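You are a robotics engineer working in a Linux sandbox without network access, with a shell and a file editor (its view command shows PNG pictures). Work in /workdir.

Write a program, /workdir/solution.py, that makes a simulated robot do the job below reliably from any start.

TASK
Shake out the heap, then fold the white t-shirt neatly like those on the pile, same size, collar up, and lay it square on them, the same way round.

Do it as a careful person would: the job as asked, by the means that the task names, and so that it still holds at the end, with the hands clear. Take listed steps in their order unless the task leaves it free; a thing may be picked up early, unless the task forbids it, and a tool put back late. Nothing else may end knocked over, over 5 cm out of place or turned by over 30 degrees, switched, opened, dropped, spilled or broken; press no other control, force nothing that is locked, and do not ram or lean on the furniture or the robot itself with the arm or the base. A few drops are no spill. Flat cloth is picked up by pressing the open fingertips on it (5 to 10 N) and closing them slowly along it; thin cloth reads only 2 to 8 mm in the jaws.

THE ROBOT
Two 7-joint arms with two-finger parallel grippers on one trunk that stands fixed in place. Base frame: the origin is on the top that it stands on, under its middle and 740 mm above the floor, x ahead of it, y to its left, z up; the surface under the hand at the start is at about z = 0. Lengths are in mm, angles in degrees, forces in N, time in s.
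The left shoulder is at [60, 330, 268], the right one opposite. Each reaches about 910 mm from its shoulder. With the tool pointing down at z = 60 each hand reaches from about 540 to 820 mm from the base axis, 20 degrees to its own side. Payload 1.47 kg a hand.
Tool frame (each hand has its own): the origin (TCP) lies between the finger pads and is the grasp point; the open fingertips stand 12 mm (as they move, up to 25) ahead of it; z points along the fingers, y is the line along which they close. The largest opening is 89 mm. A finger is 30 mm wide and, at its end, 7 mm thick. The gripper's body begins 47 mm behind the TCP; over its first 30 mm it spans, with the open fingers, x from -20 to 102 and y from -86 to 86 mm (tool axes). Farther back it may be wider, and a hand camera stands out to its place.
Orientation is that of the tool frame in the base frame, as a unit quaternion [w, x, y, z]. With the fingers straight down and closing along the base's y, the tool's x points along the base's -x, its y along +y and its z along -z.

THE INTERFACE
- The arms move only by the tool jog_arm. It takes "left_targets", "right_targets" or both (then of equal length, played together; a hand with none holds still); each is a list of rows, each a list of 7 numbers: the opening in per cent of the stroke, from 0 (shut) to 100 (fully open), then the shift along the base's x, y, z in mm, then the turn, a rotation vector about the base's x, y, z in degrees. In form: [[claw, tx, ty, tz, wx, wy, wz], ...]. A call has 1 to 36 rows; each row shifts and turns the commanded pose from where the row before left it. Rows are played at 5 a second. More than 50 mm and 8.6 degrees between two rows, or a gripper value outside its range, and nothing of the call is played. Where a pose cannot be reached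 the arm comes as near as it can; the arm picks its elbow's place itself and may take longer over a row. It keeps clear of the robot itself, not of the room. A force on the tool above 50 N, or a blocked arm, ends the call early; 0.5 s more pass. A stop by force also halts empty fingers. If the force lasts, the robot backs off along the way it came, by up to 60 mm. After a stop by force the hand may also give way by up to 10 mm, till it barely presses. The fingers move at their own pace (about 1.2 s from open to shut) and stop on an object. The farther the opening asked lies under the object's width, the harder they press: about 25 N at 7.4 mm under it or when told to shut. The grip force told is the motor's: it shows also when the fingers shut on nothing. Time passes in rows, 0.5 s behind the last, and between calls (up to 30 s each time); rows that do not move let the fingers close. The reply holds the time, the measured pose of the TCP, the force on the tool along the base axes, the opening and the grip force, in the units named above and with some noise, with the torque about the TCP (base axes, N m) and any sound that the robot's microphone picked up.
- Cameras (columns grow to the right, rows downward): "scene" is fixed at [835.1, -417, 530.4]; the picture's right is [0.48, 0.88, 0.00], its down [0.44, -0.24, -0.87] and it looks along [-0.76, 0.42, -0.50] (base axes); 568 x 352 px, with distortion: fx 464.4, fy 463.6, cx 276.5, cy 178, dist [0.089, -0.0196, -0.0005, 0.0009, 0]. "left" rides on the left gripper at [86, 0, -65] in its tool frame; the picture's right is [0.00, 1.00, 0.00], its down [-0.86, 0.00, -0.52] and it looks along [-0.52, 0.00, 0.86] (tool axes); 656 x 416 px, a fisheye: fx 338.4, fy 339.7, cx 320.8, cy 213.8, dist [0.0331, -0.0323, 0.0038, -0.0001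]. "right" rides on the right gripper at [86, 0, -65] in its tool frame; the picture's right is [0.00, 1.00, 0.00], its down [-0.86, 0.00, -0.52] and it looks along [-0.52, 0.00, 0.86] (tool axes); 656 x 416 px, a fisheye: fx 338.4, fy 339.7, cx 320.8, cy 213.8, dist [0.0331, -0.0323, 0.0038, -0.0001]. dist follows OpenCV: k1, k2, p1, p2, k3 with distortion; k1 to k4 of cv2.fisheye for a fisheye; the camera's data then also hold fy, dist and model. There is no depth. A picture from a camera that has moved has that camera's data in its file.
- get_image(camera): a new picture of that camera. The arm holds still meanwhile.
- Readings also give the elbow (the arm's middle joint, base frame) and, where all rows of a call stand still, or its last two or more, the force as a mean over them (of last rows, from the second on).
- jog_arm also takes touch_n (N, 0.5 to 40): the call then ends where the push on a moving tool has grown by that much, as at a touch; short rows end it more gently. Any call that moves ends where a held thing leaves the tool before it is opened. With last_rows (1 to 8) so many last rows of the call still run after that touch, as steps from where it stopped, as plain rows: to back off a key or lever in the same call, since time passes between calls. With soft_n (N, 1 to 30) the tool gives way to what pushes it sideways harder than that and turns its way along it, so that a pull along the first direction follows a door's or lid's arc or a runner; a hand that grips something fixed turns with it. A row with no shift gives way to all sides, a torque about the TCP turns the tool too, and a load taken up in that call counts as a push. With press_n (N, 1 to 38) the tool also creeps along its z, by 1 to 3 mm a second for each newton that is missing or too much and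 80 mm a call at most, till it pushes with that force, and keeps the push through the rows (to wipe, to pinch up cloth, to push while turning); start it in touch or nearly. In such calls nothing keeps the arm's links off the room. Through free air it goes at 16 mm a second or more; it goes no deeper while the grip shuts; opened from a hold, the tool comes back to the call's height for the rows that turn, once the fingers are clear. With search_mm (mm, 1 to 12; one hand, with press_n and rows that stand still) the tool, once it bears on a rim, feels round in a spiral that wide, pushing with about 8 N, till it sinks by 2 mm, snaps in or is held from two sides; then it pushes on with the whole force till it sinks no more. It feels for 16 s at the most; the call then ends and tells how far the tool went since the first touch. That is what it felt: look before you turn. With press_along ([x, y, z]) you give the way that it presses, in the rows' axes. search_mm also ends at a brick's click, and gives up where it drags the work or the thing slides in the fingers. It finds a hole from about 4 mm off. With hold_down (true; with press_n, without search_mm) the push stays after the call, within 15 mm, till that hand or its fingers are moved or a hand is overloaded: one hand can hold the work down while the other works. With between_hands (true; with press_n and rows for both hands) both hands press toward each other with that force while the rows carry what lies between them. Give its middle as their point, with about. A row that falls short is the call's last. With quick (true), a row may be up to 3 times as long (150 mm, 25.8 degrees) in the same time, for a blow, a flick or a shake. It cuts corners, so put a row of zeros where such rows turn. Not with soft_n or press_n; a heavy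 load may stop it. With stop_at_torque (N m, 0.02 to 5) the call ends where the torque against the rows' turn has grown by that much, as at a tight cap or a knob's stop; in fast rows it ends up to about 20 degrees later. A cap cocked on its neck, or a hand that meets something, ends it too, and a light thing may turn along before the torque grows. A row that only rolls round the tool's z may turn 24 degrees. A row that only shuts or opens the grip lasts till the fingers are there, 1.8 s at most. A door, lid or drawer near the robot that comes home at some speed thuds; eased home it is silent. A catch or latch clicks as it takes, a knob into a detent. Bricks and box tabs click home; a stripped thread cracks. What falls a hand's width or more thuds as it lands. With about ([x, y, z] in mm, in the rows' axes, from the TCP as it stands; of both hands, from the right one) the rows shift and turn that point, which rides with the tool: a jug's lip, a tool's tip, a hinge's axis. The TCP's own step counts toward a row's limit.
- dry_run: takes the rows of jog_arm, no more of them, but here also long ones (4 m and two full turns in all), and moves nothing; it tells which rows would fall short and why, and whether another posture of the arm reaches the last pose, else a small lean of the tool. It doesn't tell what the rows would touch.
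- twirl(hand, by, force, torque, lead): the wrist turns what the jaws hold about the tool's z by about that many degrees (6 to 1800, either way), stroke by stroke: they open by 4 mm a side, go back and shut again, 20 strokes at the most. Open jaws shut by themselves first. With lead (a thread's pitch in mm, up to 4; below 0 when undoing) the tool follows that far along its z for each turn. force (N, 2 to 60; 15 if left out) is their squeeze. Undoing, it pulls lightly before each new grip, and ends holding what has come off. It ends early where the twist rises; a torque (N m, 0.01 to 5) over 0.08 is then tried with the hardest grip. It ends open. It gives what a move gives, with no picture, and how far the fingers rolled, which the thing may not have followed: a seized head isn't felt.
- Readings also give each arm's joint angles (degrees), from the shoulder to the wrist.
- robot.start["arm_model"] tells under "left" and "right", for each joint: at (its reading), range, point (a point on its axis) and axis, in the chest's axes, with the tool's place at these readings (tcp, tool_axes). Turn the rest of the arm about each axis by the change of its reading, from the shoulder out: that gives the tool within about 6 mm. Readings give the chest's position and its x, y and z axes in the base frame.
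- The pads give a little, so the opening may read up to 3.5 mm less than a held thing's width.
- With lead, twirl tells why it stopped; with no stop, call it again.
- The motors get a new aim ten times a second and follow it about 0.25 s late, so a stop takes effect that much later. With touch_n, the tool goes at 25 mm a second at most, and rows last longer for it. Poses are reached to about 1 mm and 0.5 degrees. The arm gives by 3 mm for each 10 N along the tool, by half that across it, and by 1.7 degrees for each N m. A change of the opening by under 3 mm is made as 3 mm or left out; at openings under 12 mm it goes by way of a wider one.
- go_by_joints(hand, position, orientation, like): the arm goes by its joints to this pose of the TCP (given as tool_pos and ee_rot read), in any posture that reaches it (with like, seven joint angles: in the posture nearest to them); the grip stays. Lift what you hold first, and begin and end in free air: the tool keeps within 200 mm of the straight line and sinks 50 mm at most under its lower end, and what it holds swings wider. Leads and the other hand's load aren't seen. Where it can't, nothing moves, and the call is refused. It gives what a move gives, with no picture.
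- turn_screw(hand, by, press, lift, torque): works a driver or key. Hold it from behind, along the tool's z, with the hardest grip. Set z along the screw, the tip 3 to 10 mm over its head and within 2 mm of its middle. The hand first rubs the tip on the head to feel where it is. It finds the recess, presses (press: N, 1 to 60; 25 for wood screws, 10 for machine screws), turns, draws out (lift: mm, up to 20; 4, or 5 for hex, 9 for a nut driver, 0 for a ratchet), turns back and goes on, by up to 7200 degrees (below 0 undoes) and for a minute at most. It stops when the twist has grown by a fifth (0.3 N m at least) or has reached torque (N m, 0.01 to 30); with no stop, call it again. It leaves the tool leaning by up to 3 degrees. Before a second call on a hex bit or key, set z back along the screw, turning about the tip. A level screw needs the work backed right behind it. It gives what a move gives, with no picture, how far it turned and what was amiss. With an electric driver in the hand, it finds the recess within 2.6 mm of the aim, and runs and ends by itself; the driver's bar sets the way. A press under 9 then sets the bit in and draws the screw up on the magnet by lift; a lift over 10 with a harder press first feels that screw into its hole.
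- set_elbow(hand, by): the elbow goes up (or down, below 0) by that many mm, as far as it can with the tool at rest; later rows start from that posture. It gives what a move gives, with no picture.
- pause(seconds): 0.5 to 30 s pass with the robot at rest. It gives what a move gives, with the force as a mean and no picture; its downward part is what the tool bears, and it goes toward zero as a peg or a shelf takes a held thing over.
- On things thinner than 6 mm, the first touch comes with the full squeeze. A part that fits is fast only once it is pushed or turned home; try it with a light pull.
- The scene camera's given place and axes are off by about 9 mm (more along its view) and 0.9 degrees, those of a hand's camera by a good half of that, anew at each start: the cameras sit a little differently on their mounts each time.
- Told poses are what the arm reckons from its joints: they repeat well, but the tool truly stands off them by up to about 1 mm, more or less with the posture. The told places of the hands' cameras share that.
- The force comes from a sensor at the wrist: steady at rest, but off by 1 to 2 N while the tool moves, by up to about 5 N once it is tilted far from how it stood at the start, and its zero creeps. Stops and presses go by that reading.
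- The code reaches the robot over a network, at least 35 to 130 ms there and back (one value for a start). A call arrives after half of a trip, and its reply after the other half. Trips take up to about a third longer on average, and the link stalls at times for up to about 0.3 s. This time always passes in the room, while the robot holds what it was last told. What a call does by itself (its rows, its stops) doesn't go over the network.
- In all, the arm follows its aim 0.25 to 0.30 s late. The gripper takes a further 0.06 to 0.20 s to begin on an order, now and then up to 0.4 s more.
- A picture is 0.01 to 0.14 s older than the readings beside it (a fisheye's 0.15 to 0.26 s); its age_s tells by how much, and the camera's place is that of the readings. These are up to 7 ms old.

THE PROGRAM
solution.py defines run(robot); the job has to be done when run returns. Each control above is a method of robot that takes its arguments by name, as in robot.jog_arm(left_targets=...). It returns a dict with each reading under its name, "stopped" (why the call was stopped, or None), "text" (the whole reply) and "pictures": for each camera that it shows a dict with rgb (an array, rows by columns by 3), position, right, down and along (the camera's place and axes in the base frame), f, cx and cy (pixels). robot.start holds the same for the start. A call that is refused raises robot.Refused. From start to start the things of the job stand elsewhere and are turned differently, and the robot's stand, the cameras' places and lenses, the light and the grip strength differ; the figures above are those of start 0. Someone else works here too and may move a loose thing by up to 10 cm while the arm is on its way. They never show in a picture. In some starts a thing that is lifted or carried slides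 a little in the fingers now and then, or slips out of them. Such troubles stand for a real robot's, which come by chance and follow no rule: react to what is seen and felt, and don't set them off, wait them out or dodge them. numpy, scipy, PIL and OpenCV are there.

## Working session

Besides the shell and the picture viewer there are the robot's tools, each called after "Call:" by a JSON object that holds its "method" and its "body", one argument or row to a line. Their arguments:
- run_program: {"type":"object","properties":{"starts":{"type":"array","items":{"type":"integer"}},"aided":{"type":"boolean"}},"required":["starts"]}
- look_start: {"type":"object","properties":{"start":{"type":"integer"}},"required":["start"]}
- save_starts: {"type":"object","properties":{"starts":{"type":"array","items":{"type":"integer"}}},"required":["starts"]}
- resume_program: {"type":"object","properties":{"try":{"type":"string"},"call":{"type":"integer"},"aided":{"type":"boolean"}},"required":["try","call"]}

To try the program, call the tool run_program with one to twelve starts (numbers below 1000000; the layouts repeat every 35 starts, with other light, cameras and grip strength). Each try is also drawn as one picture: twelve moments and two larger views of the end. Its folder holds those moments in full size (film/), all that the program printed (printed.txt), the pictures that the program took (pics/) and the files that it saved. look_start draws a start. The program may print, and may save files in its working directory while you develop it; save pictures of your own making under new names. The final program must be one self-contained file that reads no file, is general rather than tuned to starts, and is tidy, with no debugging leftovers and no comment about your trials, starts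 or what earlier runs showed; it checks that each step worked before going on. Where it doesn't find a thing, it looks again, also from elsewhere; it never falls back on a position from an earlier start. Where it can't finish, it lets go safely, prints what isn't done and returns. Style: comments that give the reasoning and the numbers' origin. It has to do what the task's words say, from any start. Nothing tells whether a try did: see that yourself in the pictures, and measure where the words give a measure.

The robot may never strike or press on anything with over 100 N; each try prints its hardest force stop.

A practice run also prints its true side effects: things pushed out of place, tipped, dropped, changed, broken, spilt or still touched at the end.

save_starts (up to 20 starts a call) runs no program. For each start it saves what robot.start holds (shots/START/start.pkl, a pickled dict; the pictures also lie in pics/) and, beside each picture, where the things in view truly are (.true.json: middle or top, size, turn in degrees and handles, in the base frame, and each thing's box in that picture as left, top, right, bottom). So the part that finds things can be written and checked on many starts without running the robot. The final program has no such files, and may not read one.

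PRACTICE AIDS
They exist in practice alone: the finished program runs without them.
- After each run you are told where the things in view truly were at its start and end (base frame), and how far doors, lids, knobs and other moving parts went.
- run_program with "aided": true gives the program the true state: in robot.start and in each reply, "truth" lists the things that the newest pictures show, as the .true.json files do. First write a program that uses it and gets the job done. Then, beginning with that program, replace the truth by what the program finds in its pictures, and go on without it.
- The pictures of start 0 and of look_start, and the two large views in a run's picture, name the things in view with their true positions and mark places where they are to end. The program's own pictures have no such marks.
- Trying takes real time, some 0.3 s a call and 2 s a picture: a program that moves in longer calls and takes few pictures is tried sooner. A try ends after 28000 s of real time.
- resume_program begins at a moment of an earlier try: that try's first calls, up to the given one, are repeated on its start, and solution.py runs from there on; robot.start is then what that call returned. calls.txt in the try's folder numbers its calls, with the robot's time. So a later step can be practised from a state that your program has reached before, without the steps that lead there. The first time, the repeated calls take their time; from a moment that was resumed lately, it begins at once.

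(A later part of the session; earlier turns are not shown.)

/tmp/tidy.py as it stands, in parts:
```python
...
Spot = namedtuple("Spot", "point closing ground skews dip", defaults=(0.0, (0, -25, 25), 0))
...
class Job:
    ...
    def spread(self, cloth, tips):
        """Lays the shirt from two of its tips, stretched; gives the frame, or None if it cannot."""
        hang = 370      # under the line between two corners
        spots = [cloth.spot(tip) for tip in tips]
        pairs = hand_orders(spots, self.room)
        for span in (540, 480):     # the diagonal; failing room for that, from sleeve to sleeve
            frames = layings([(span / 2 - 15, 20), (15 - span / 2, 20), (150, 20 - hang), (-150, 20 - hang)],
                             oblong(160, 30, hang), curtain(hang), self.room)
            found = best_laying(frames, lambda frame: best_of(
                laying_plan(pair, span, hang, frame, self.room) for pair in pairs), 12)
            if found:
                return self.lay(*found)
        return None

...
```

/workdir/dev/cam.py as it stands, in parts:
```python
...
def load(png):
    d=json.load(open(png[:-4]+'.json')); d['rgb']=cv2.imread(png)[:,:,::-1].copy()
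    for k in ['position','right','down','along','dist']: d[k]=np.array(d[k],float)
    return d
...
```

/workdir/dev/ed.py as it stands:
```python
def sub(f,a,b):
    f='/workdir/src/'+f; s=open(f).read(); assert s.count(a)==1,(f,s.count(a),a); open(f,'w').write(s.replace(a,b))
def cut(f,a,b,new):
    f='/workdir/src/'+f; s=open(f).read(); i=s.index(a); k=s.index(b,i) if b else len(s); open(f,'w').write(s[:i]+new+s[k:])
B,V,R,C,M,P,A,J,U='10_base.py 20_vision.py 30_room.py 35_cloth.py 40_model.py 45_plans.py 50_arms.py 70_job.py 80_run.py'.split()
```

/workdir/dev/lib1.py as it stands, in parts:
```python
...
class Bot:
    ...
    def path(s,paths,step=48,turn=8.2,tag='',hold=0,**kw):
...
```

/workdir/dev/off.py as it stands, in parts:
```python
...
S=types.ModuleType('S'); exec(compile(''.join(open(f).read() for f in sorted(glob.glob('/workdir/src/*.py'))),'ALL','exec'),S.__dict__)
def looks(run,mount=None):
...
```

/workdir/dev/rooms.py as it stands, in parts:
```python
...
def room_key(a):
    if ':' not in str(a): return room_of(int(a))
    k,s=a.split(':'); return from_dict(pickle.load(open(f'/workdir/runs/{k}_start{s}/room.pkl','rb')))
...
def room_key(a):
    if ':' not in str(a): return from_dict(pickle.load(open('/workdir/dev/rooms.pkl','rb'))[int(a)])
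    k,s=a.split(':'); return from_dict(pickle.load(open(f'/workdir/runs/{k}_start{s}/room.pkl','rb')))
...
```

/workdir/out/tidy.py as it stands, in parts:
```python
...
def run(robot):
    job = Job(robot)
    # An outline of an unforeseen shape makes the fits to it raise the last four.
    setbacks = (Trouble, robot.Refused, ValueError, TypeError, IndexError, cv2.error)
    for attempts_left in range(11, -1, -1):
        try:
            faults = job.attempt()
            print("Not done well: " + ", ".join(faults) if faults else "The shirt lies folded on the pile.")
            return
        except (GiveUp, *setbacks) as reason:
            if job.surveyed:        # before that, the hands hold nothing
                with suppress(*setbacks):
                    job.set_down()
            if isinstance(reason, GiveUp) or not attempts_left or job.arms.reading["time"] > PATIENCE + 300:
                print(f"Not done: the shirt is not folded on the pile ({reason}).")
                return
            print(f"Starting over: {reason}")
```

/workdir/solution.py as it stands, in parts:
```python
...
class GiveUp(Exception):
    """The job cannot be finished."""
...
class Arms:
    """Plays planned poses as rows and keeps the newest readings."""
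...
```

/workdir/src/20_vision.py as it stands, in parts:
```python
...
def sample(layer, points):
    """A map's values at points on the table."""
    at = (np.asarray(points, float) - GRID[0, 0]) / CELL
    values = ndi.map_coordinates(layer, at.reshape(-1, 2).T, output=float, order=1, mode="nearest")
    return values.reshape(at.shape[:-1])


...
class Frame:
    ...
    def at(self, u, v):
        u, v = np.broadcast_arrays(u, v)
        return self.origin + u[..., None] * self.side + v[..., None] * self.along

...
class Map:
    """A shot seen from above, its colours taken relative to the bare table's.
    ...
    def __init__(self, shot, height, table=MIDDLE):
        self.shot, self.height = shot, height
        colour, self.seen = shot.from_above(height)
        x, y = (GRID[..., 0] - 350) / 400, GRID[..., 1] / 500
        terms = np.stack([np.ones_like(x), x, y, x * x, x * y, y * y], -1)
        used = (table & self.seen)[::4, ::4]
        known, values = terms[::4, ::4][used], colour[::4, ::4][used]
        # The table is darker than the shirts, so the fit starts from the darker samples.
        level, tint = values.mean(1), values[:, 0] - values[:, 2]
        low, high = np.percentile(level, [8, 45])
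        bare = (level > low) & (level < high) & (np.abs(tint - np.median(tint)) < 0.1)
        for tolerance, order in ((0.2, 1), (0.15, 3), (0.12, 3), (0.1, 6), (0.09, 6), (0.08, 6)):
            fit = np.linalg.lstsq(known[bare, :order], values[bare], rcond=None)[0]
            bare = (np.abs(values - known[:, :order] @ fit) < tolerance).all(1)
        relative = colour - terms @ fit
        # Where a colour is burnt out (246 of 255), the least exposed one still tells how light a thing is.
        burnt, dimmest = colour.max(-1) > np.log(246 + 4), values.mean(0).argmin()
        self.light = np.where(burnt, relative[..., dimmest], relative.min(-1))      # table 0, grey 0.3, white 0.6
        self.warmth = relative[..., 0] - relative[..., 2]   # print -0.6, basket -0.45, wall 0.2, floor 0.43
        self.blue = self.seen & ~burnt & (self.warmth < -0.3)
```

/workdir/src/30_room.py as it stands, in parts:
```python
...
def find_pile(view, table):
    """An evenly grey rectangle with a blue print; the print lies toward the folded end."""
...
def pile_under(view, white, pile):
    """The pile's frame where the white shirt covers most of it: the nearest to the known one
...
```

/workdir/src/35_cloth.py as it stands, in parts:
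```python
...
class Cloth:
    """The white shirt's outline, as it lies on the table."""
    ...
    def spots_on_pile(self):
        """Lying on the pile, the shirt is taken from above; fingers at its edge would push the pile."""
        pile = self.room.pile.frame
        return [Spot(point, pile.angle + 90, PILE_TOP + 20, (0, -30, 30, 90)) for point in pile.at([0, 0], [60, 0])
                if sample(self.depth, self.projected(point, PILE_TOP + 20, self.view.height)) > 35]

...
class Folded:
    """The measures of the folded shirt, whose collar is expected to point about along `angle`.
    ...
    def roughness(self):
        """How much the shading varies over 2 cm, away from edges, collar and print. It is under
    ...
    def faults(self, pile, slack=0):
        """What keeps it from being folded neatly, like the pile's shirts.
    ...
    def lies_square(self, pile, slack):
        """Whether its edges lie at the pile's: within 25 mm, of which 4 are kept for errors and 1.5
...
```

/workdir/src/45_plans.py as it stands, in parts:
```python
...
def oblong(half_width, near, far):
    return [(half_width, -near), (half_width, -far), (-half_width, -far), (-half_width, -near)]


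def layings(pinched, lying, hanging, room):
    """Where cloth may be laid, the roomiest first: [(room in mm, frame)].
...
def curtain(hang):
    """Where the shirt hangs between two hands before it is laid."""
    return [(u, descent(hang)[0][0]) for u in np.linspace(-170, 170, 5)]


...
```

```bash
cd /workdir; export OMP_NUM_THREADS=1 OPENBLAS_NUM_THREADS=1; python3 - <<'EOF'
import sys; sys.path.insert(0,'/workdir/dev')
from ed import *
cut(V,'        # Where a colour is burnt out (246','        self.warmth =','''        # A colour may burn out from 230 of 255 on. There, the least exposed one still tells how light a thing is.
        burnt, dimmest = colour > np.log(230 + 4), relative[..., values.mean(0).argmin()]
        self.light = np.where(burnt.any(-1), dimmest, relative.min(-1))     # table 0, grey shirt 0.3, white shirt 0.6
''')
sub(V,'self.seen & ~burnt & (self.warmth < -0.3)','self.seen & ~burnt[..., 0] & (self.warmth < -0.3)')
sub(U,'range(11, -1, -1)','range(19, -1, -1)')
EOF
cat > /tmp/t.py <<'EOF'
# old against new measures on the bright pictures
import sys,time; sys.path.insert(0,'/workdir/dev')
from rooms import *
O=types.ModuleType('O'); exec(compile(''.join(open(f).read() for f in sorted(glob.glob('/workdir/old/src_069/*.py'))),'OLD','exec'),O.__dict__)
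S.say=O.say=lambda *a:0
for k in '069:223 069:211 069:244 068:198 068:190 068:180 067:151 067:165 067:161 066:137 066:123 066:129 066:134'.split():
    R=room_key(k); L=[l for l in looks('/workdir/runs/%s_start%s'%tuple(k.split(':'))) if l['cam']!='scene']
    l=L[-1] if '223' not in k else [l for l in L if l['n']==227][0]; out=[]
    for M in (O,S):
        try:
            u,c=(M.Cloth(M.Map(l['shot'],40+z,R.table),R,True) for z in (0,14)); f=M.Folded(c,R.pile.frame.angle)
            p=M.find_pile(M.Map(L[0]['shot'] if 0 else L[8]['shot'],40,R.table),R.table); c2=M.Cloth(M.Map(L[9]['shot'],6,R.table),R); c3=M.Cloth(M.Map(L[11]['shot'],6,R.table),R)
            out.append(f"{f.width:.0f}x{f.length:.0f} r{1000*f.roughness():.0f} ink{len(c.ink)} {len(f.faults(R.pile))}f {f.lies_square(R.pile,1)} {M.pile_under(u.view,u.mask,R.pile) is R.pile.frame} pile {p and (p.frame.origin.round().tolist(),round(p.width),round(p.length),round(float(p.light),2))} {len(c2.points)} {len(c3.points)}")
        except Exception as e: out.append(repr(e))
    print(k,'\n   ',out[0],'\n   ',out[1],flush=True)
R=room_key('069:223')
for l in looks('/workdir/runs/069_start223')[-37:-20]:
    try: c=S.Cloth(S.Map(l['shot'],6,R.table),R); print(l['n'],len(c.points)*4,len(c.spots_on_pile()),end=' | ')
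    except S.Trouble: print(l['n'],'-',end=' | ')
EOF
cat > /tmp/u.py <<'EOF'
import sys,time; sys.path.insert(0,'/workdir/dev')
from rooms import *
hang=370
for k in '069:216 069:240 068:203 069:244 069:211 069:233'.split():
    R=room_key(k); print(k)
    for span in (540,480):
        P=[(span/2-15,20),(15-span/2,20),(150,20-hang),(-150,20-hang)]
        fr=S.layings(P,S.oblong(160,30,hang),S.curtain(hang),R)
        edge=[S.sample(R.off_pile,f.at(np.linspace(-span/2,span/2,21),0)).min() for _,f in fr]
        print('  ',span,len(fr),'clear',sum(e>0 for e in edge),[(round(s),f.origin.round().astype(int).tolist(),int(f.angle),round(e)) for (s,f),e in list(zip(fr,edge))[:7]],flush=True)
        print('       first clear',[(round(s),f.origin.round().astype(int).tolist(),int(f.angle),round(e)) for (s,f),e in zip(fr,edge) if e>0][:5])
EOF
(timeout 120 python3 /tmp/t.py > /tmp/a.txt 2>&1 & timeout 120 python3 /tmp/u.py > /tmp/b.txt 2>&1; wait); cat /tmp/a.txt; echo; cat /tmp/b.txt | cut -c1-260; for r in 069_start216 069_start240 068_start181 068_start203; do echo $r; grep -A1 -E '^  tips|^lay to' runs/$r/log.txt | grep -E 'tips|lay to|pinch' | cut -c1-40 | tr '\n' ';' | cut -c1-1200; echo; done
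```

```text
069:223 
    185x168 r4 ink296 3f False True pile ([504.0, -461.0], 201, 225, 0.26) 13919 19737 
    200x222 r10 ink333 0f True True pile ([504.0, -461.0], 201, 225, 0.26) 13919 19737
069:211 
    201x228 r9 ink395 0f True True pile ([399.0, -378.0], 203, 222, 0.29) 18270 31561 
    201x228 r11 ink395 0f True True pile ([399.0, -378.0], 203, 222, 0.29) 18270 31561
069:244 
    222x227 r8 ink446 0f True True pile ([469.0, -385.0], 202, 224, 0.28) 7319 22933 
    222x227 r16 ink446 0f True True pile ([469.0, -385.0], 202, 224, 0.28) 7319 22933
068:198 
    199x235 r28 ink296 0f True True pile ([487.0, -554.0], 202, 224, 0.29) 13121 17554 
    199x235 r32 ink296 0f True True pile ([487.0, -554.0], 202, 224, 0.29) 13121 17554
068:190 
    214x229 r11 ink372 0f True True pile ([397.0, -379.0], 201, 224, 0.26) 7452 32814 
    214x229 r12 ink372 0f True True pile ([397.0, -379.0], 201, 224, 0.26) 7452 32814
068:180 
    199x227 r18 ink419 0f True True pile ([362.0, -523.0], 201, 223, 0.29) 7329 14482 
    199x227 r22 ink419 0f True True pile ([362.0, -523.0], 201, 223, 0.29) 7329 14482
067:151 
    214x226 r3 ink428 0f True True pile ([408.0, -428.0], 202, 224, 0.27) 18349 17389 
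    214x226 r11 ink428 0f True True pile ([408.0, -428.0], 202, 224, 0.27) 18349 17389
067:165 
    207x221 r3 ink427 0f True True pile ([455.0, -480.0], 201, 224, 0.29) 15036 30333 
    207x222 r13 ink427 0f True True pile ([455.0, -480.0], 201, 224, 0.29) 15036 30333
067:161 
    210x230 r8 ink369 0f False True pile ([428.0, -410.0], 201, 224, 0.27) 16823 31504 
    210x230 r11 ink369 0f False True pile ([428.0, -410.0], 201, 224, 0.27) 16823 31504
066:137 
    203x230 r19 ink374 0f True True pile ([337.0, -465.0], 202, 224, 0.29) 15566 32007 
    203x230 r20 ink374 0f True True pile ([337.0, -465.0], 202, 224, 0.29) 15566 32007
066:123 
    216x232 r13 ink381 0f True True pile ([369.0, -488.0], 202, 224, 0.29) 7450 31804 
    216x232 r15 ink381 0f True True pile ([369.0, -488.0], 202, 224, 0.29) 7450 31804
066:129 
    224x234 r18 ink380 0f True True pile ([481.0, -445.0], 201, 222, 0.27) 14328 21434 
    224x234 r21 ink380 0f True True pile ([481.0, -445.0], 201, 222, 0.27) 14328 21434
066:134 
    205x225 r11 ink428 0f True True pile ([438.0, -409.0], 201, 223, 0.3) 17791 43019 
    205x225 r12 ink428 0f True True pile ([438.0, -409.0], 201, 223, 0.3) 17791 43019
231 44320 1 | 233 44464 1 | 245 44028 1 | 247 44180 1 | 260 44232 1 | 262 43776 1 | 264 - | 268 44064 1 | 270 44352 1 | 272 - | 276 44172 1 | 278 44364 1 | 280 - | 284 44084 1 | 286 43172 1 | 288 - | 292 44100 1 | 
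069:216
   540 87 clear 65 [(8, [320, 236], 140, -25), (7, [224, -52], 210, 216), (4, [448, 156], 60, 15), (3, [208, -84], 210, 248), (2, [304, 252], 130, -18), (-2, [256, -36], 210, 181), (-2, [480, -100], 320, 316)]
       first clear [(7, [224, -52], 210, 216), (4, [448, 156], 60, 15), (3, [208, -84], 210, 248), (-2, [256, -36], 210, 181), (-2, [480, -100], 320, 316)]
   480 148 clear 126 [(21, [224, -52], 210, 221), (16, [416, 140], 60, 44), (14, [288, 204], 120, 16), (13, [256, -20], 210, 176), (12, [288, -20], 220, 194), (12, [240, -68], 220, 261), (10, [208, -84], 210, 254)]
       first clear [(21, [224, -52], 210, 221), (16, [416, 140], 60, 44), (14, [288, 204], 120, 16), (13, [256, -20], 210, 176), (12, [288, -20], 220, 194)]
069:240
   540 104 clear 88 [(18, [352, 268], 130, 10), (13, [448, 172], 60, 33), (12, [320, 204], 130, 38), (10, [336, 236], 130, 24), (9, [304, 252], 120, 2), (8, [480, -84], 320, 322), (7, [224, -52], 210, 239)]
       first clear [(18, [352, 268], 130, 10), (13, [448, 172], 60, 33), (12, [320, 204], 130, 38), (10, [336, 236], 130, 24), (9, [304, 252], 120, 2)]
   480 155 clear 144 [(25, [224, -52], 210, 247), (24, [432, 172], 60, 41), (22, [272, -20], 220, 232), (21, [288, 220], 120, 18), (20, [240, -52], 220, 277), (16, [416, 140], 60, 76), (14, [368, 268], 130, 20)]
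       first clear [(25, [224, -52], 210, 247), (24, [432, 172], 60, 41), (22, [272, -20], 220, 232), (21, [288, 220], 120, 18), (20, [240, -52], 220, 277)]
068:203
   540 106 clear 81 [(13, [448, 172], 60, 16), (9, [224, -68], 210, 245), (5, [352, 236], 140, -10), (4, [496, -20], 330, 217), (4, [176, 76], 160, 3), (4, [480, -100], 320, 314), (2, [432, 140], 60, 51)]
       first clear [(13, [448, 172], 60, 16), (9, [224, -68], 210, 245), (4, [496, -20], 330, 217), (4, [176, 76], 160, 3), (4, [480, -100], 320, 314)]
   480 158 clear 138 [(25, [432, 156], 60, 36), (24, [224, -52], 210, 239), (16, [256, -52], 220, 253), (14, [400, 108], 60, 94), (13, [288, -20], 220, 209), (13, [256, -20], 210, 194), (12, [208, -84], 210, 271)]
       first clear [(25, [432, 156], 60, 36), (24, [224, -52], 210, 239), (16, [256, -52], 220, 253), (14, [400, 108], 60, 94), (13, [288, -20], 220, 209)]
069:244
   540 216 clear 209 [(52, [496, 92], 20, 99), (51, [544, 44], 10, 42), (46, [224, 172], 170, 255), (45, [352, 188], 110, 446), (44, [368, -148], 260, 74), (44, [592, 76], 0, 68), (44, [592, 44], 0, 39)]
       first clear [(52, [496, 92], 20, 99), (51, [544, 44], 10, 42), (46, [224, 172], 170, 255), (45, [352, 188], 110, 446), (44, [368, -148], 260, 74)]
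   480 216 clear 212 [(63, [368, -116], 260, 106), (58, [384, -84], 260, 141), (57, [544, 44], 10, 68), (56, [384, 28], 260, 253), (55, [352, 140], 100, 433), (54, [336, 172], 110, 435), (52, [384, -52], 260, 173)]
       first clear [(63, [368, -116], 260, 106), (58, [384, -84], 260, 141), (57, [544, 44], 10, 68), (56, [384, 28], 260, 253), (55, [352, 140], 100, 433)]
069:211
   540 169 clear 161 [(38, [496, 44], 10, 50), (38, [544, 28], 0, 34), (30, [544, -4], 0, 23), (28, [544, -36], 0, 23), (26, [560, 60], 0, 69), (24, [464, 108], 20, 128), (24, [512, 12], 10, 41)]
       first clear [(38, [496, 44], 10, 50), (38, [544, 28], 0, 34), (30, [544, -4], 0, 23), (28, [544, -36], 0, 23), (26, [560, 60], 0, 69)]
   480 202 clear 197 [(45, [336, -132], 260, 103), (42, [544, 12], 0, 45), (38, [496, 44], 10, 78), (38, [352, -100], 260, 138), (37, [352, 156], 100, 410), (33, [544, -20], 0, 25), (32, [480, 92], 20, 142)]
       first clear [(45, [336, -132], 260, 103), (42, [544, 12], 0, 45), (38, [496, 44], 10, 78), (38, [352, -100], 260, 138), (37, [352, 156], 100, 410)]
069:233
   540 216 clear 215 [(66, [560, -4], 0, 175), (60, [576, 28], 0, 209), (57, [528, 44], 10, 228), (55, [576, -36], 0, 145), (52, [528, -36], 350, 139), (52, [496, 92], 20, 289), (51, [496, -100], 340, 79)]
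       first clear [(66, [560, -4], 0, 175), (60, [576, 28], 0, 209), (57, [528, 44], 10, 228), (55, [576, -36], 0, 145), (52, [528, -36], 350, 139)]
   480 216 clear 214 [(68, [368, -132], 260, 279), (67, [368, 124], 100, 557), (66, [560, -4], 0, 205), (60, [576, 28], 0, 239), (57, [528, 44], 10, 257), (56, [384, 76], 100, 507), (56, [384, -100], 260, 314)]
       first clear [(68, [368, -132], 260, 279), (67, [368, 124], 100, 557), (66, [560, -4], 0, 205), (60, [576, 28], 0, 239), (57, [528, 44], 10, 257)]
069_start216
lay to [544,188] 60.0;  pinch 23.69 ('r', [214, 135, 42, 272, ;  tips 400.5;lay to [416,-20] 350.0;  pinch -52.6 ('l', [559, 210, 42, 298, ;lay to [128,-116] 210.0;  pinch -25.25 ('l', [81, 221, 42, 52, 1;  tips 530.77;lay to [544,-52] 310.0;  pinch -21.23 ('l', [593, 73, 42, 293, ;  tips 388.33;lay to [256,-36] 220.0;  pinch -62.71 ('l', [400, 140, 42, 237,;  tips 422.45;lay to [240,-36] 220.0;  pinch -60.6 ('l', [113, 79, 42, 249, 0;lay to [576,172] 20.0;  pinch -4.43 ('l', [59, 133, 42, 130, -;  tips 390.61;lay to [256,-36] 220.0;  pinch -55.18 ('l', [450, 302, 42, 257,;  tips 522.79;lay to [288,236] 140.0;  pinch -74.27 ('l', [320, 252, 92, 85, ;  tips 518.25;lay to [288,236] 140.0;  pinch -55.1 ('l', [606, 143, 42, 183, ;lay to [576,156] 20.0;  pinch 0.3 ('l', [589, 148, 42, 77, 0, ;lay to [240,-164] 240.0;  pinch -27.51 ('l', [541, 317, 42, 85, ;

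069_start240
lay to [272,-260] 250.0;  pinch 21.6 ('l', [216, 139, 42, 94, 0,;  tips 434.0;lay to [320,252] 140.0;  pinch -32.14 ('l', [446, 100, 42, 297,;  tips 416.25;lay to [272,-260] 250.0;  pinch 21.03 ('l', [357, 69, 42, 202, 0;  tips 440.09;lay to [320,252] 140.0;  pinch -52.19 ('l', [443, 78, 42, 77, 0;lay to [240,-164] 240.0;  pinch -13.5 ('l', [641, 173, 42, 45, 0;lay to [640,92] 20.0;  pinch 18.67 ('r', [295, -226, 42, 192,;  tips 529.59;lay to [432,-116] 330.0;  pinch -8.93 ('l', [661, 102, 42, 117, ;  tips 512.6;lay to [256,-20] 220.0;  pinch -66.47 ('l', [243, 117, 42, 200,;lay to [336,12] 270.0;  pinch -21.91 ('l', [419, 328, 42, 127,;lay to [240,-164] 240.0;  pinch -20.86 ('l', [485, -13, 42, -1, ;lay to [240,-164] 240.0;  pinch -20.31 ('l', [102, -89, 42, 148,;

068_start181
lay to [544,188] 60.0;  pinch 23.64 ('r', [216, 137, 42, 274, ;  tips 412.78;lay to [416,-20] 350.0;  pinch -44.27 ('l', [561, 212, 42, 299,;  tips 418.82;lay to [416,-68] 290.0;  pinch -37.96 ('l', [220, 183, 42, 117,;  tips 514.22;lay to [448,-36] 340.0;  pinch -2.11 ('l', [373, 295, 92, 152, ;lay to [576,156] 20.0;  pinch -16.82 ('l', [203, 219, 42, 95, ;lay to [576,156] 20.0;  pinch -26.07 ('l', [562, 301, 42, 111,;lay to [576,156] 20.0;  pinch -1.44 ('l', [527, 304, 42, 135, ;lay to [272,-212] 250.0;  pinch 21.18 ('l', [364, 389, 102, 135,;  tips 418.48;lay to [448,-36] 340.0;  pinch -20.37 ('l', [285, 138, 42, 184,;  tips 448.58;lay to [304,204] 130.0;  pinch -40.42 ('l', [528, 151, 42, 184,;  tips 350.96;lay to [256,-20] 220.0;  pinch -22.63 ('l', [456, 339, 42, 145,;lay to [240,-164] 240.0;  pinch -78.48 ('l', [241, 328, 42, 80, ;lay to [288,-244] 250.0;  pinch 5.52 ('l', [78, 100, 42, 96, 0, ;  tips 567.9;lay to [480,-4] 340.0;  pinch 3.33 ('l', [485, 249, 42, 161, 0;  tips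 489.9;lay to [304,268] 140.0;  pinch -23.74 ('l', [596, 244, 42, 313,;lay to [576,156] 20.0;  pinch -8.39 ('l', [674, 213, 42, 57, 0;lay to [240,-164] 240.0;  pinch -19.47 ('l', [535, 310, 42, 110,;

068_start203
lay to [544,188] 60.0;  pinch 23.75 ('r', [216, 140, 42, 269, ;  tips 416.12;lay to [240,-20] 220.0;  pinch -45.72 ('l', [574, 206, 42, 147,;  tips 478.2;lay to [288,-244] 250.0;  pinch 20.44 ('l', [348, -183, 42, 196,;  tips 557.51;lay to [480,-4] 340.0;  pinch -4.44 ('l', [392, 252, 42, 172, ;  tips 499.8;lay to [240,-20] 220.0;  pinch -54.03 ('l', [571, 237, 42, 141,;lay to [576,156] 20.0;  pinch -8.57 ('l', [62, 149, 42, 128, -;  tips 366.01;lay to [240,-20] 220.0;  pinch -52.73 ('l', [471, 278, 42, 222,;  tips 491.14;lay to [448,-68] 290.0;  pinch -40.92 ('l', [64, 191, 42, 36, 2;  tips 484.0;lay to [448,-36] 340.0;  pinch -3.01 ('l', [430, 238, 42, 153, ;lay to [576,156] 20.0;  pinch -1.49 ('l', [212, 202, 42, 101, ;lay to [576,156] 20.0;  pinch -19.21 ('l', [565, 297, 42, 107,;
```

```bash
cd /workdir; export OMP_NUM_THREADS=1 OPENBLAS_NUM_THREADS=1; python3 - <<'EOF'
import sys; sys.path.insert(0,'/workdir/dev')
from ed import *
sub(J,'''                             oblong(160, 30, hang), curtain(hang), self.room)
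            found''','''                             oblong(160, 30, hang), curtain(hang), self.room)
            # The taut edge between the hands must not come to the pile, since it would push that along.
            edge = np.linspace(-span / 2, span / 2, 20), [[0], [20]]
            frames = [item for item in frames if sample(self.room.off_pile, item[1].at(*edge)).min() > 0]
            found''')
EOF
cat > /tmp/t.py <<'EOF'
import sys,time,re,ast; sys.path.insert(0,'/workdir/dev')
from rooms import *
for k in sys.argv[1:]:
    R=room_key(k); j=S.Job.__new__(S.Job); j.room=R; j.lay=lambda p,f:(round(p.worth),f.origin.round().tolist(),f.angle)
    L=open('/workdir/runs/%s_start%s/log.txt'%tuple(k.split(':'))).read().split('\n')
    for a,b in zip(L,L[1:]):
        if a.startswith('lay to') and a.endswith((' 140.0',' 130.0')) and "'r'" in b and "'l'" in b:
            P=[ast.literal_eval(x) for x in re.findall(r'\[.*?\]',b)]
            c=types.SimpleNamespace(spot=lambda p:S.Spot(np.array(p[:2],float),p[3]+90,p[2]-42,(0,-30,30,90)))
            t=time.time(); print(k,a,b[:15],'->',j.spread(c,P),round(time.time()-t),'s',flush=True)
EOF
(timeout 150 python3 /tmp/t.py 069:216 068:181 > /tmp/a.txt 2>&1 & timeout 150 python3 /tmp/t.py 069:240 > /tmp/b.txt 2>&1; wait); cat /tmp/a.txt /tmp/b.txt; python3 dev/tidy.py solution.py
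```

```text
069:216 lay to [288,236] 140.0   pinch -74.27  -> (-61, [416.0, -20.0], 350.0) 9 s
069:216 lay to [288,236] 140.0   pinch -55.1 ( -> (-14, [304.0, 12.0], 220.0) 33 s
068:181 lay to [304,204] 130.0   pinch -40.42  -> (-35, [432.0, -116.0], 330.0) 10 s
068:181 lay to [304,268] 140.0   pinch -23.74  -> (-69, [416.0, -20.0], 350.0) 18 s
069:240 lay to [320,252] 140.0   pinch -32.14  -> (-32, [432.0, -116.0], 330.0) 11 s
069:240 lay to [320,252] 140.0   pinch -52.19  -> (-33, [224.0, -20.0], 220.0) 11 s
undefined set()
lines 2079 longest [118, 119, 119, 119, 119, 120, 120, 120] over120 0
```

```bash
cd /workdir; cp -r src old/src_070; cp solution.py old/final.py; diff old/tidy_069.py solution.py; cat >> solution.py <<'EOF'


# ---- practice only: ends an aided try after 1500 s of real time
import time as _time
_T0 = _time.time(); _uncut = Arms.call; _CUT = []
def _cut(self, control, **k):
    if "truth" in self.robot.start and _time.time() - _T0 > 1500 and not _CUT:
        _CUT.append(1); raise GiveUp('practice cut by the clock')
    return _uncut(self, control, **k)
Arms.call = _cut
EOF
python3 -m py_compile solution.py && echo ok; python3 - <<'EOF'
import pickle; L=pickle.load(open('/workdir/runs/069_start211/looks.pkl','rb')); print(list(L[0]['truth']))
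EOF
grep -n "_truth(self.robot.start)" dev/logp.py; grep -rn "start\['truth'\]\|start\[\"truth\"\]" dev/*.py old/*.py | head -3
```

```text
209c209,211
<         self.light = relative.min(-1)                       # table 0, grey shirt 0.3, white shirt 0.6
---
>         # A colour may burn out from 230 of 255 on. There, the least exposed one still tells how light a thing is.
>         burnt, dimmest = colour > np.log(230 + 4), relative[..., values.mean(0).argmin()]
>         self.light = np.where(burnt.any(-1), dimmest, relative.min(-1))     # table 0, grey shirt 0.3, white shirt 0.6
211c213
<         self.blue = self.seen & (self.warmth < -0.3)
---
>         self.blue = self.seen & ~burnt[..., 0] & (self.warmth < -0.3)
1845a1848,1850
>             # The taut edge between the hands must not come to the pile, since it would push that along.
>             edge = np.linspace(-span / 2, span / 2, 20), [[0], [20]]
>             frames = [item for item in frames if sample(self.room.off_pile, item[1].at(*edge)).min() > 0]
2062c2067
<     for attempts_left in range(11, -1, -1):
---
>     for attempts_left in range(19, -1, -1):
ok
['white', 'grey', 'black']
13:    if not _N[0]: _truth(self.robot.start)
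dev/e1.py:3:    T={t['name']:t for t in robot.start['truth']}
dev/res2.py:2:    W=[t for t in robot.start['truth'] if 'white' in t['name']][0]
```

Call:
{"method": "run_program", "body": {
  "starts": [223,245,246,251,260],
  "aided": true
}}

```text
start 223: the program ran to its end; ended at 462 s after 200 calls; force stops 0; side effects: none; picture: runs/070_start223/film.png
truly, at the start (base frame, mm): white t-shirt middle [418.0, -72.0, 37.0], its own corners (two of the hem, then the upper outer ends) [[498.0, -76.0, 1.0], [418.0, -95.0, 1.0], [400.0, 29.0, 1.0], [476.0, -143.0, 3.0]], the middle of its top edge [334.0, -12.0, 2.0], 16% lying open; folded grey t-shirt middle [503.0, -459.0, 31.0], turned 92.0 degrees; folded black t-shirt middle [505.0, -451.0, 10.0], turned 89.0 degrees
truly, at the end (base frame, mm): white t-shirt middle [359.0, 30.0, 15.0], its own corners (two of the hem, then the upper outer ends) [[381.0, -26.0, 10.0], [311.0, -167.0, 2.0], [426.0, -97.0, 6.0], [407.0, -61.0, 5.0]], the middle of its top edge [459.0, 180.0, 2.0], 33% lying open
Starting over: the first side is not folded in straight
Not done: the shirt is not folded on the pile (practice cut by the clock).

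start 245: the program ran to its end; ended at 376 s after 167 calls; force stops 0; side effects: none; picture: runs/070_start245/film.png
truly, at the start (base frame, mm): white t-shirt middle [418.0, -172.0, 37.0], its own corners (two of the hem, then the upper outer ends) [[498.0, -176.0, 1.0], [418.0, -195.0, 1.0], [400.0, -71.0, 1.0], [476.0, -243.0, 3.0]], the middle of its top edge [334.0, -112.0, 2.0], 16% lying open; folded grey t-shirt middle [448.0, -506.0, 31.0], turned 97.0 degrees; folded black t-shirt middle [446.0, -502.0, 10.0], turned 94.0 degrees
truly, at the end (base frame, mm): white t-shirt middle [455.0, -505.0, 55.0], its own corners (two of the hem, then the upper outer ends) [[330.0, -569.0, 53.0], [315.0, -468.0, 54.0], [442.0, -456.0, 57.0], [462.0, -561.0, 50.0]], the middle of its top edge [350.0, -524.0, 54.0], 26% lying open; folded grey t-shirt middle [448.0, -506.0, 31.0], turned 97.0 degrees
The shirt lies folded on the pile.

start 246: the program ran to its end; ended at 352 s after 151 calls; force stops 0; side effects: none; picture: runs/070_start246/film.png
truly, at the start (base frame, mm): white t-shirt middle [386.0, -70.0, 36.0], its own corners (two of the hem, then the upper outer ends) [[399.0, -139.0, 2.0], [369.0, -94.0, 2.0], [384.0, 38.0, 1.0], [463.0, -97.0, 11.0]], the middle of its top edge [393.0, -32.0, 40.0], 16% lying open; folded grey t-shirt middle [398.0, -379.0, 31.0], turned 90.0 degrees; folded black t-shirt middle [401.0, -370.0, 10.0], turned 87.0 degrees
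truly, at the end (base frame, mm): white t-shirt middle [399.0, -375.0, 55.0], its own corners (two of the hem, then the upper outer ends) [[277.0, -399.0, 48.0], [297.0, -329.0, 53.0], [382.0, -414.0, 54.0], [398.0, -355.0, 47.0]], the middle of its top edge [279.0, -389.0, 52.0], 26% lying open; folded grey t-shirt middle [398.0, -379.0, 31.0], turned 90.0 degrees
The shirt lies folded on the pile.

start 251: the program ran to its end; ended at 502 s after 211 calls; force stops 0; side effects: none; picture: runs/070_start251/film.png
truly, at the start (base frame, mm): white t-shirt middle [131.0, 151.0, 36.0], its own corners (two of the hem, then the upper outer ends) [[92.0, 93.0, 2.0], [103.0, 146.0, 2.0], [206.0, 229.0, 1.0], [167.0, 78.0, 11.0]], the middle of its top edge [164.0, 173.0, 40.0], 16% lying open; folded grey t-shirt middle [330.0, 410.0, 31.0], turned -139.0 degrees; folded black t-shirt middle [319.0, 404.0, 10.0], turned -142.0 degrees; washing basket middle [721.0, 365.0, 45.0], turned 135.0 degrees
truly, at the end (base frame, mm): white t-shirt middle [293.0, 32.0, 11.0], its own corners (two of the hem, then the upper outer ends) [[403.0, 139.0, 13.0], [435.0, 12.0, 21.0], [351.0, 25.0, 7.0], [270.0, 28.0, 17.0]], the middle of its top edge [391.0, 77.0, 7.0], 30% lying open; folded grey t-shirt middle [333.0, 429.0, 31.0], turned -134.0 degrees
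truly, parts that move: light switch rocker turns from -7 (shut) to 7 (open) degrees: 7 at the start, 7 to 7 on the way, 7 at the end
Not done: the shirt is not folded on the pile (practice cut by the clock).

start 260: the program ran to its end; ended at 413 s after 183 calls; force stops 0; side effects: none; picture: runs/070_start260/film.png
truly, at the start (base frame, mm): white t-shirt middle [365.0, -50.0, 37.0], its own corners (two of the hem, then the upper outer ends) [[351.0, 19.0, 2.0], [381.0, -26.0, 2.0], [366.0, -158.0, 1.0], [287.0, -23.0, 11.0]], the middle of its top edge [357.0, -89.0, 40.0], 16% lying open; folded grey t-shirt middle [395.0, -379.0, 31.0], turned 99.0 degrees; folded black t-shirt middle [393.0, -378.0, 10.0], turned 97.0 degrees
truly, at the end (base frame, mm): white t-shirt middle [402.0, -378.0, 54.0], its own corners (two of the hem, then the upper outer ends) [[284.0, -441.0, 49.0], [285.0, -337.0, 49.0], [387.0, -404.0, 54.0], [401.0, -372.0, 46.0]], the middle of its top edge [281.0, -407.0, 47.0], 27% lying open; folded grey t-shirt middle [395.0, -379.0, 31.0], turned 99.0 degrees
The shirt lies folded on the pile.
```

```bash
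cd /workdir; cp old/final.py solution.py; python3 -m py_compile solution.py && echo compiled; grep -cE 'say\(|_CUT|truth|open\(|pickle|FITS' solution.py; diff solution.py runs/070_start245/solution.py | head -14; tail -5 solution.py; python3 - <<'EOF'
import cv2,glob,numpy as np
ims=[]
for s in (245,246,260):
    f=sorted(glob.glob(f'/workdir/runs/070_start{s}/pics/*_right.png'))[-1]
    im=cv2.resize(cv2.imread(f)[40:320,180:480],None,fx=1.7,fy=1.7,interpolation=cv2.INTER_CUBIC); cv2.putText(im,str(s),(5,22),0,.8,(0,255,255),2); ims.append(im)
cv2.imwrite('/workdir/out/c.png',np.hstack(ims))
EOF
```

```text
compiled
0
2079a2080,2089
> 
> 
> # ---- practice only: ends an aided try after 1500 s of real time
> import time as _time
> _T0 = _time.time(); _uncut = Arms.call; _CUT = []
> def _cut(self, control, **k):
>     if "truth" in self.robot.start and _time.time() - _T0 > 1500 and not _CUT:
>         _CUT.append(1); raise GiveUp('practice cut by the clock')
>     return _uncut(self, control, **k)
> Arms.call = _cut
                    job.set_down()
            if isinstance(reason, GiveUp) or not attempts_left or job.arms.reading["time"] > PATIENCE + 300:
                print(f"Not done: the shirt is not folded on the pile ({reason}).")
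                return
            print(f"Starting over: {reason}")
```

View /workdir/out/c.png

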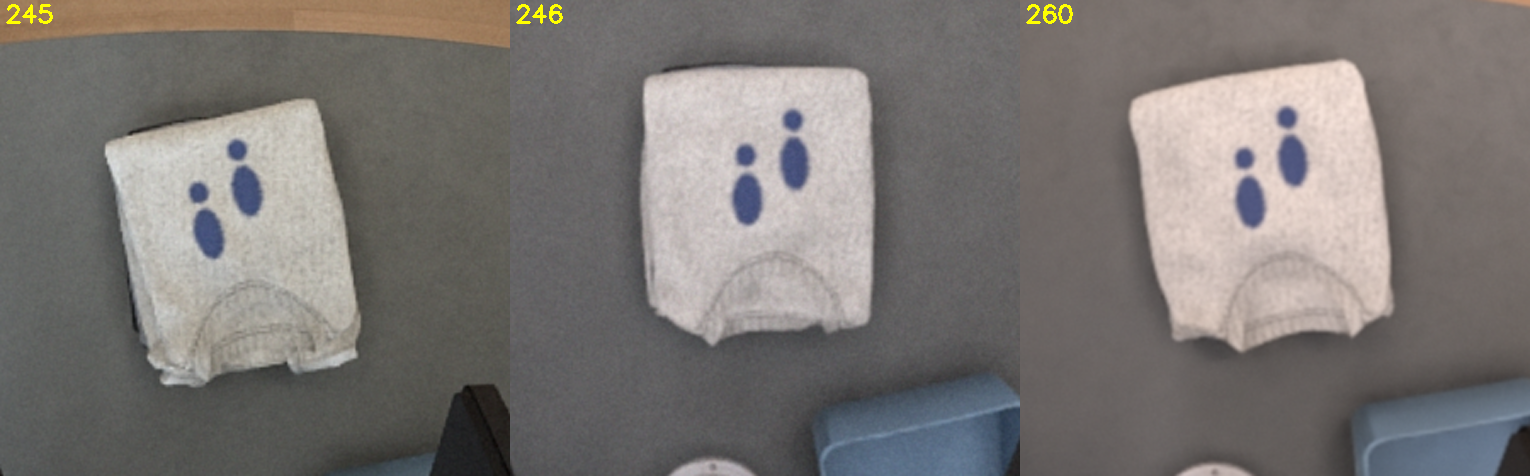

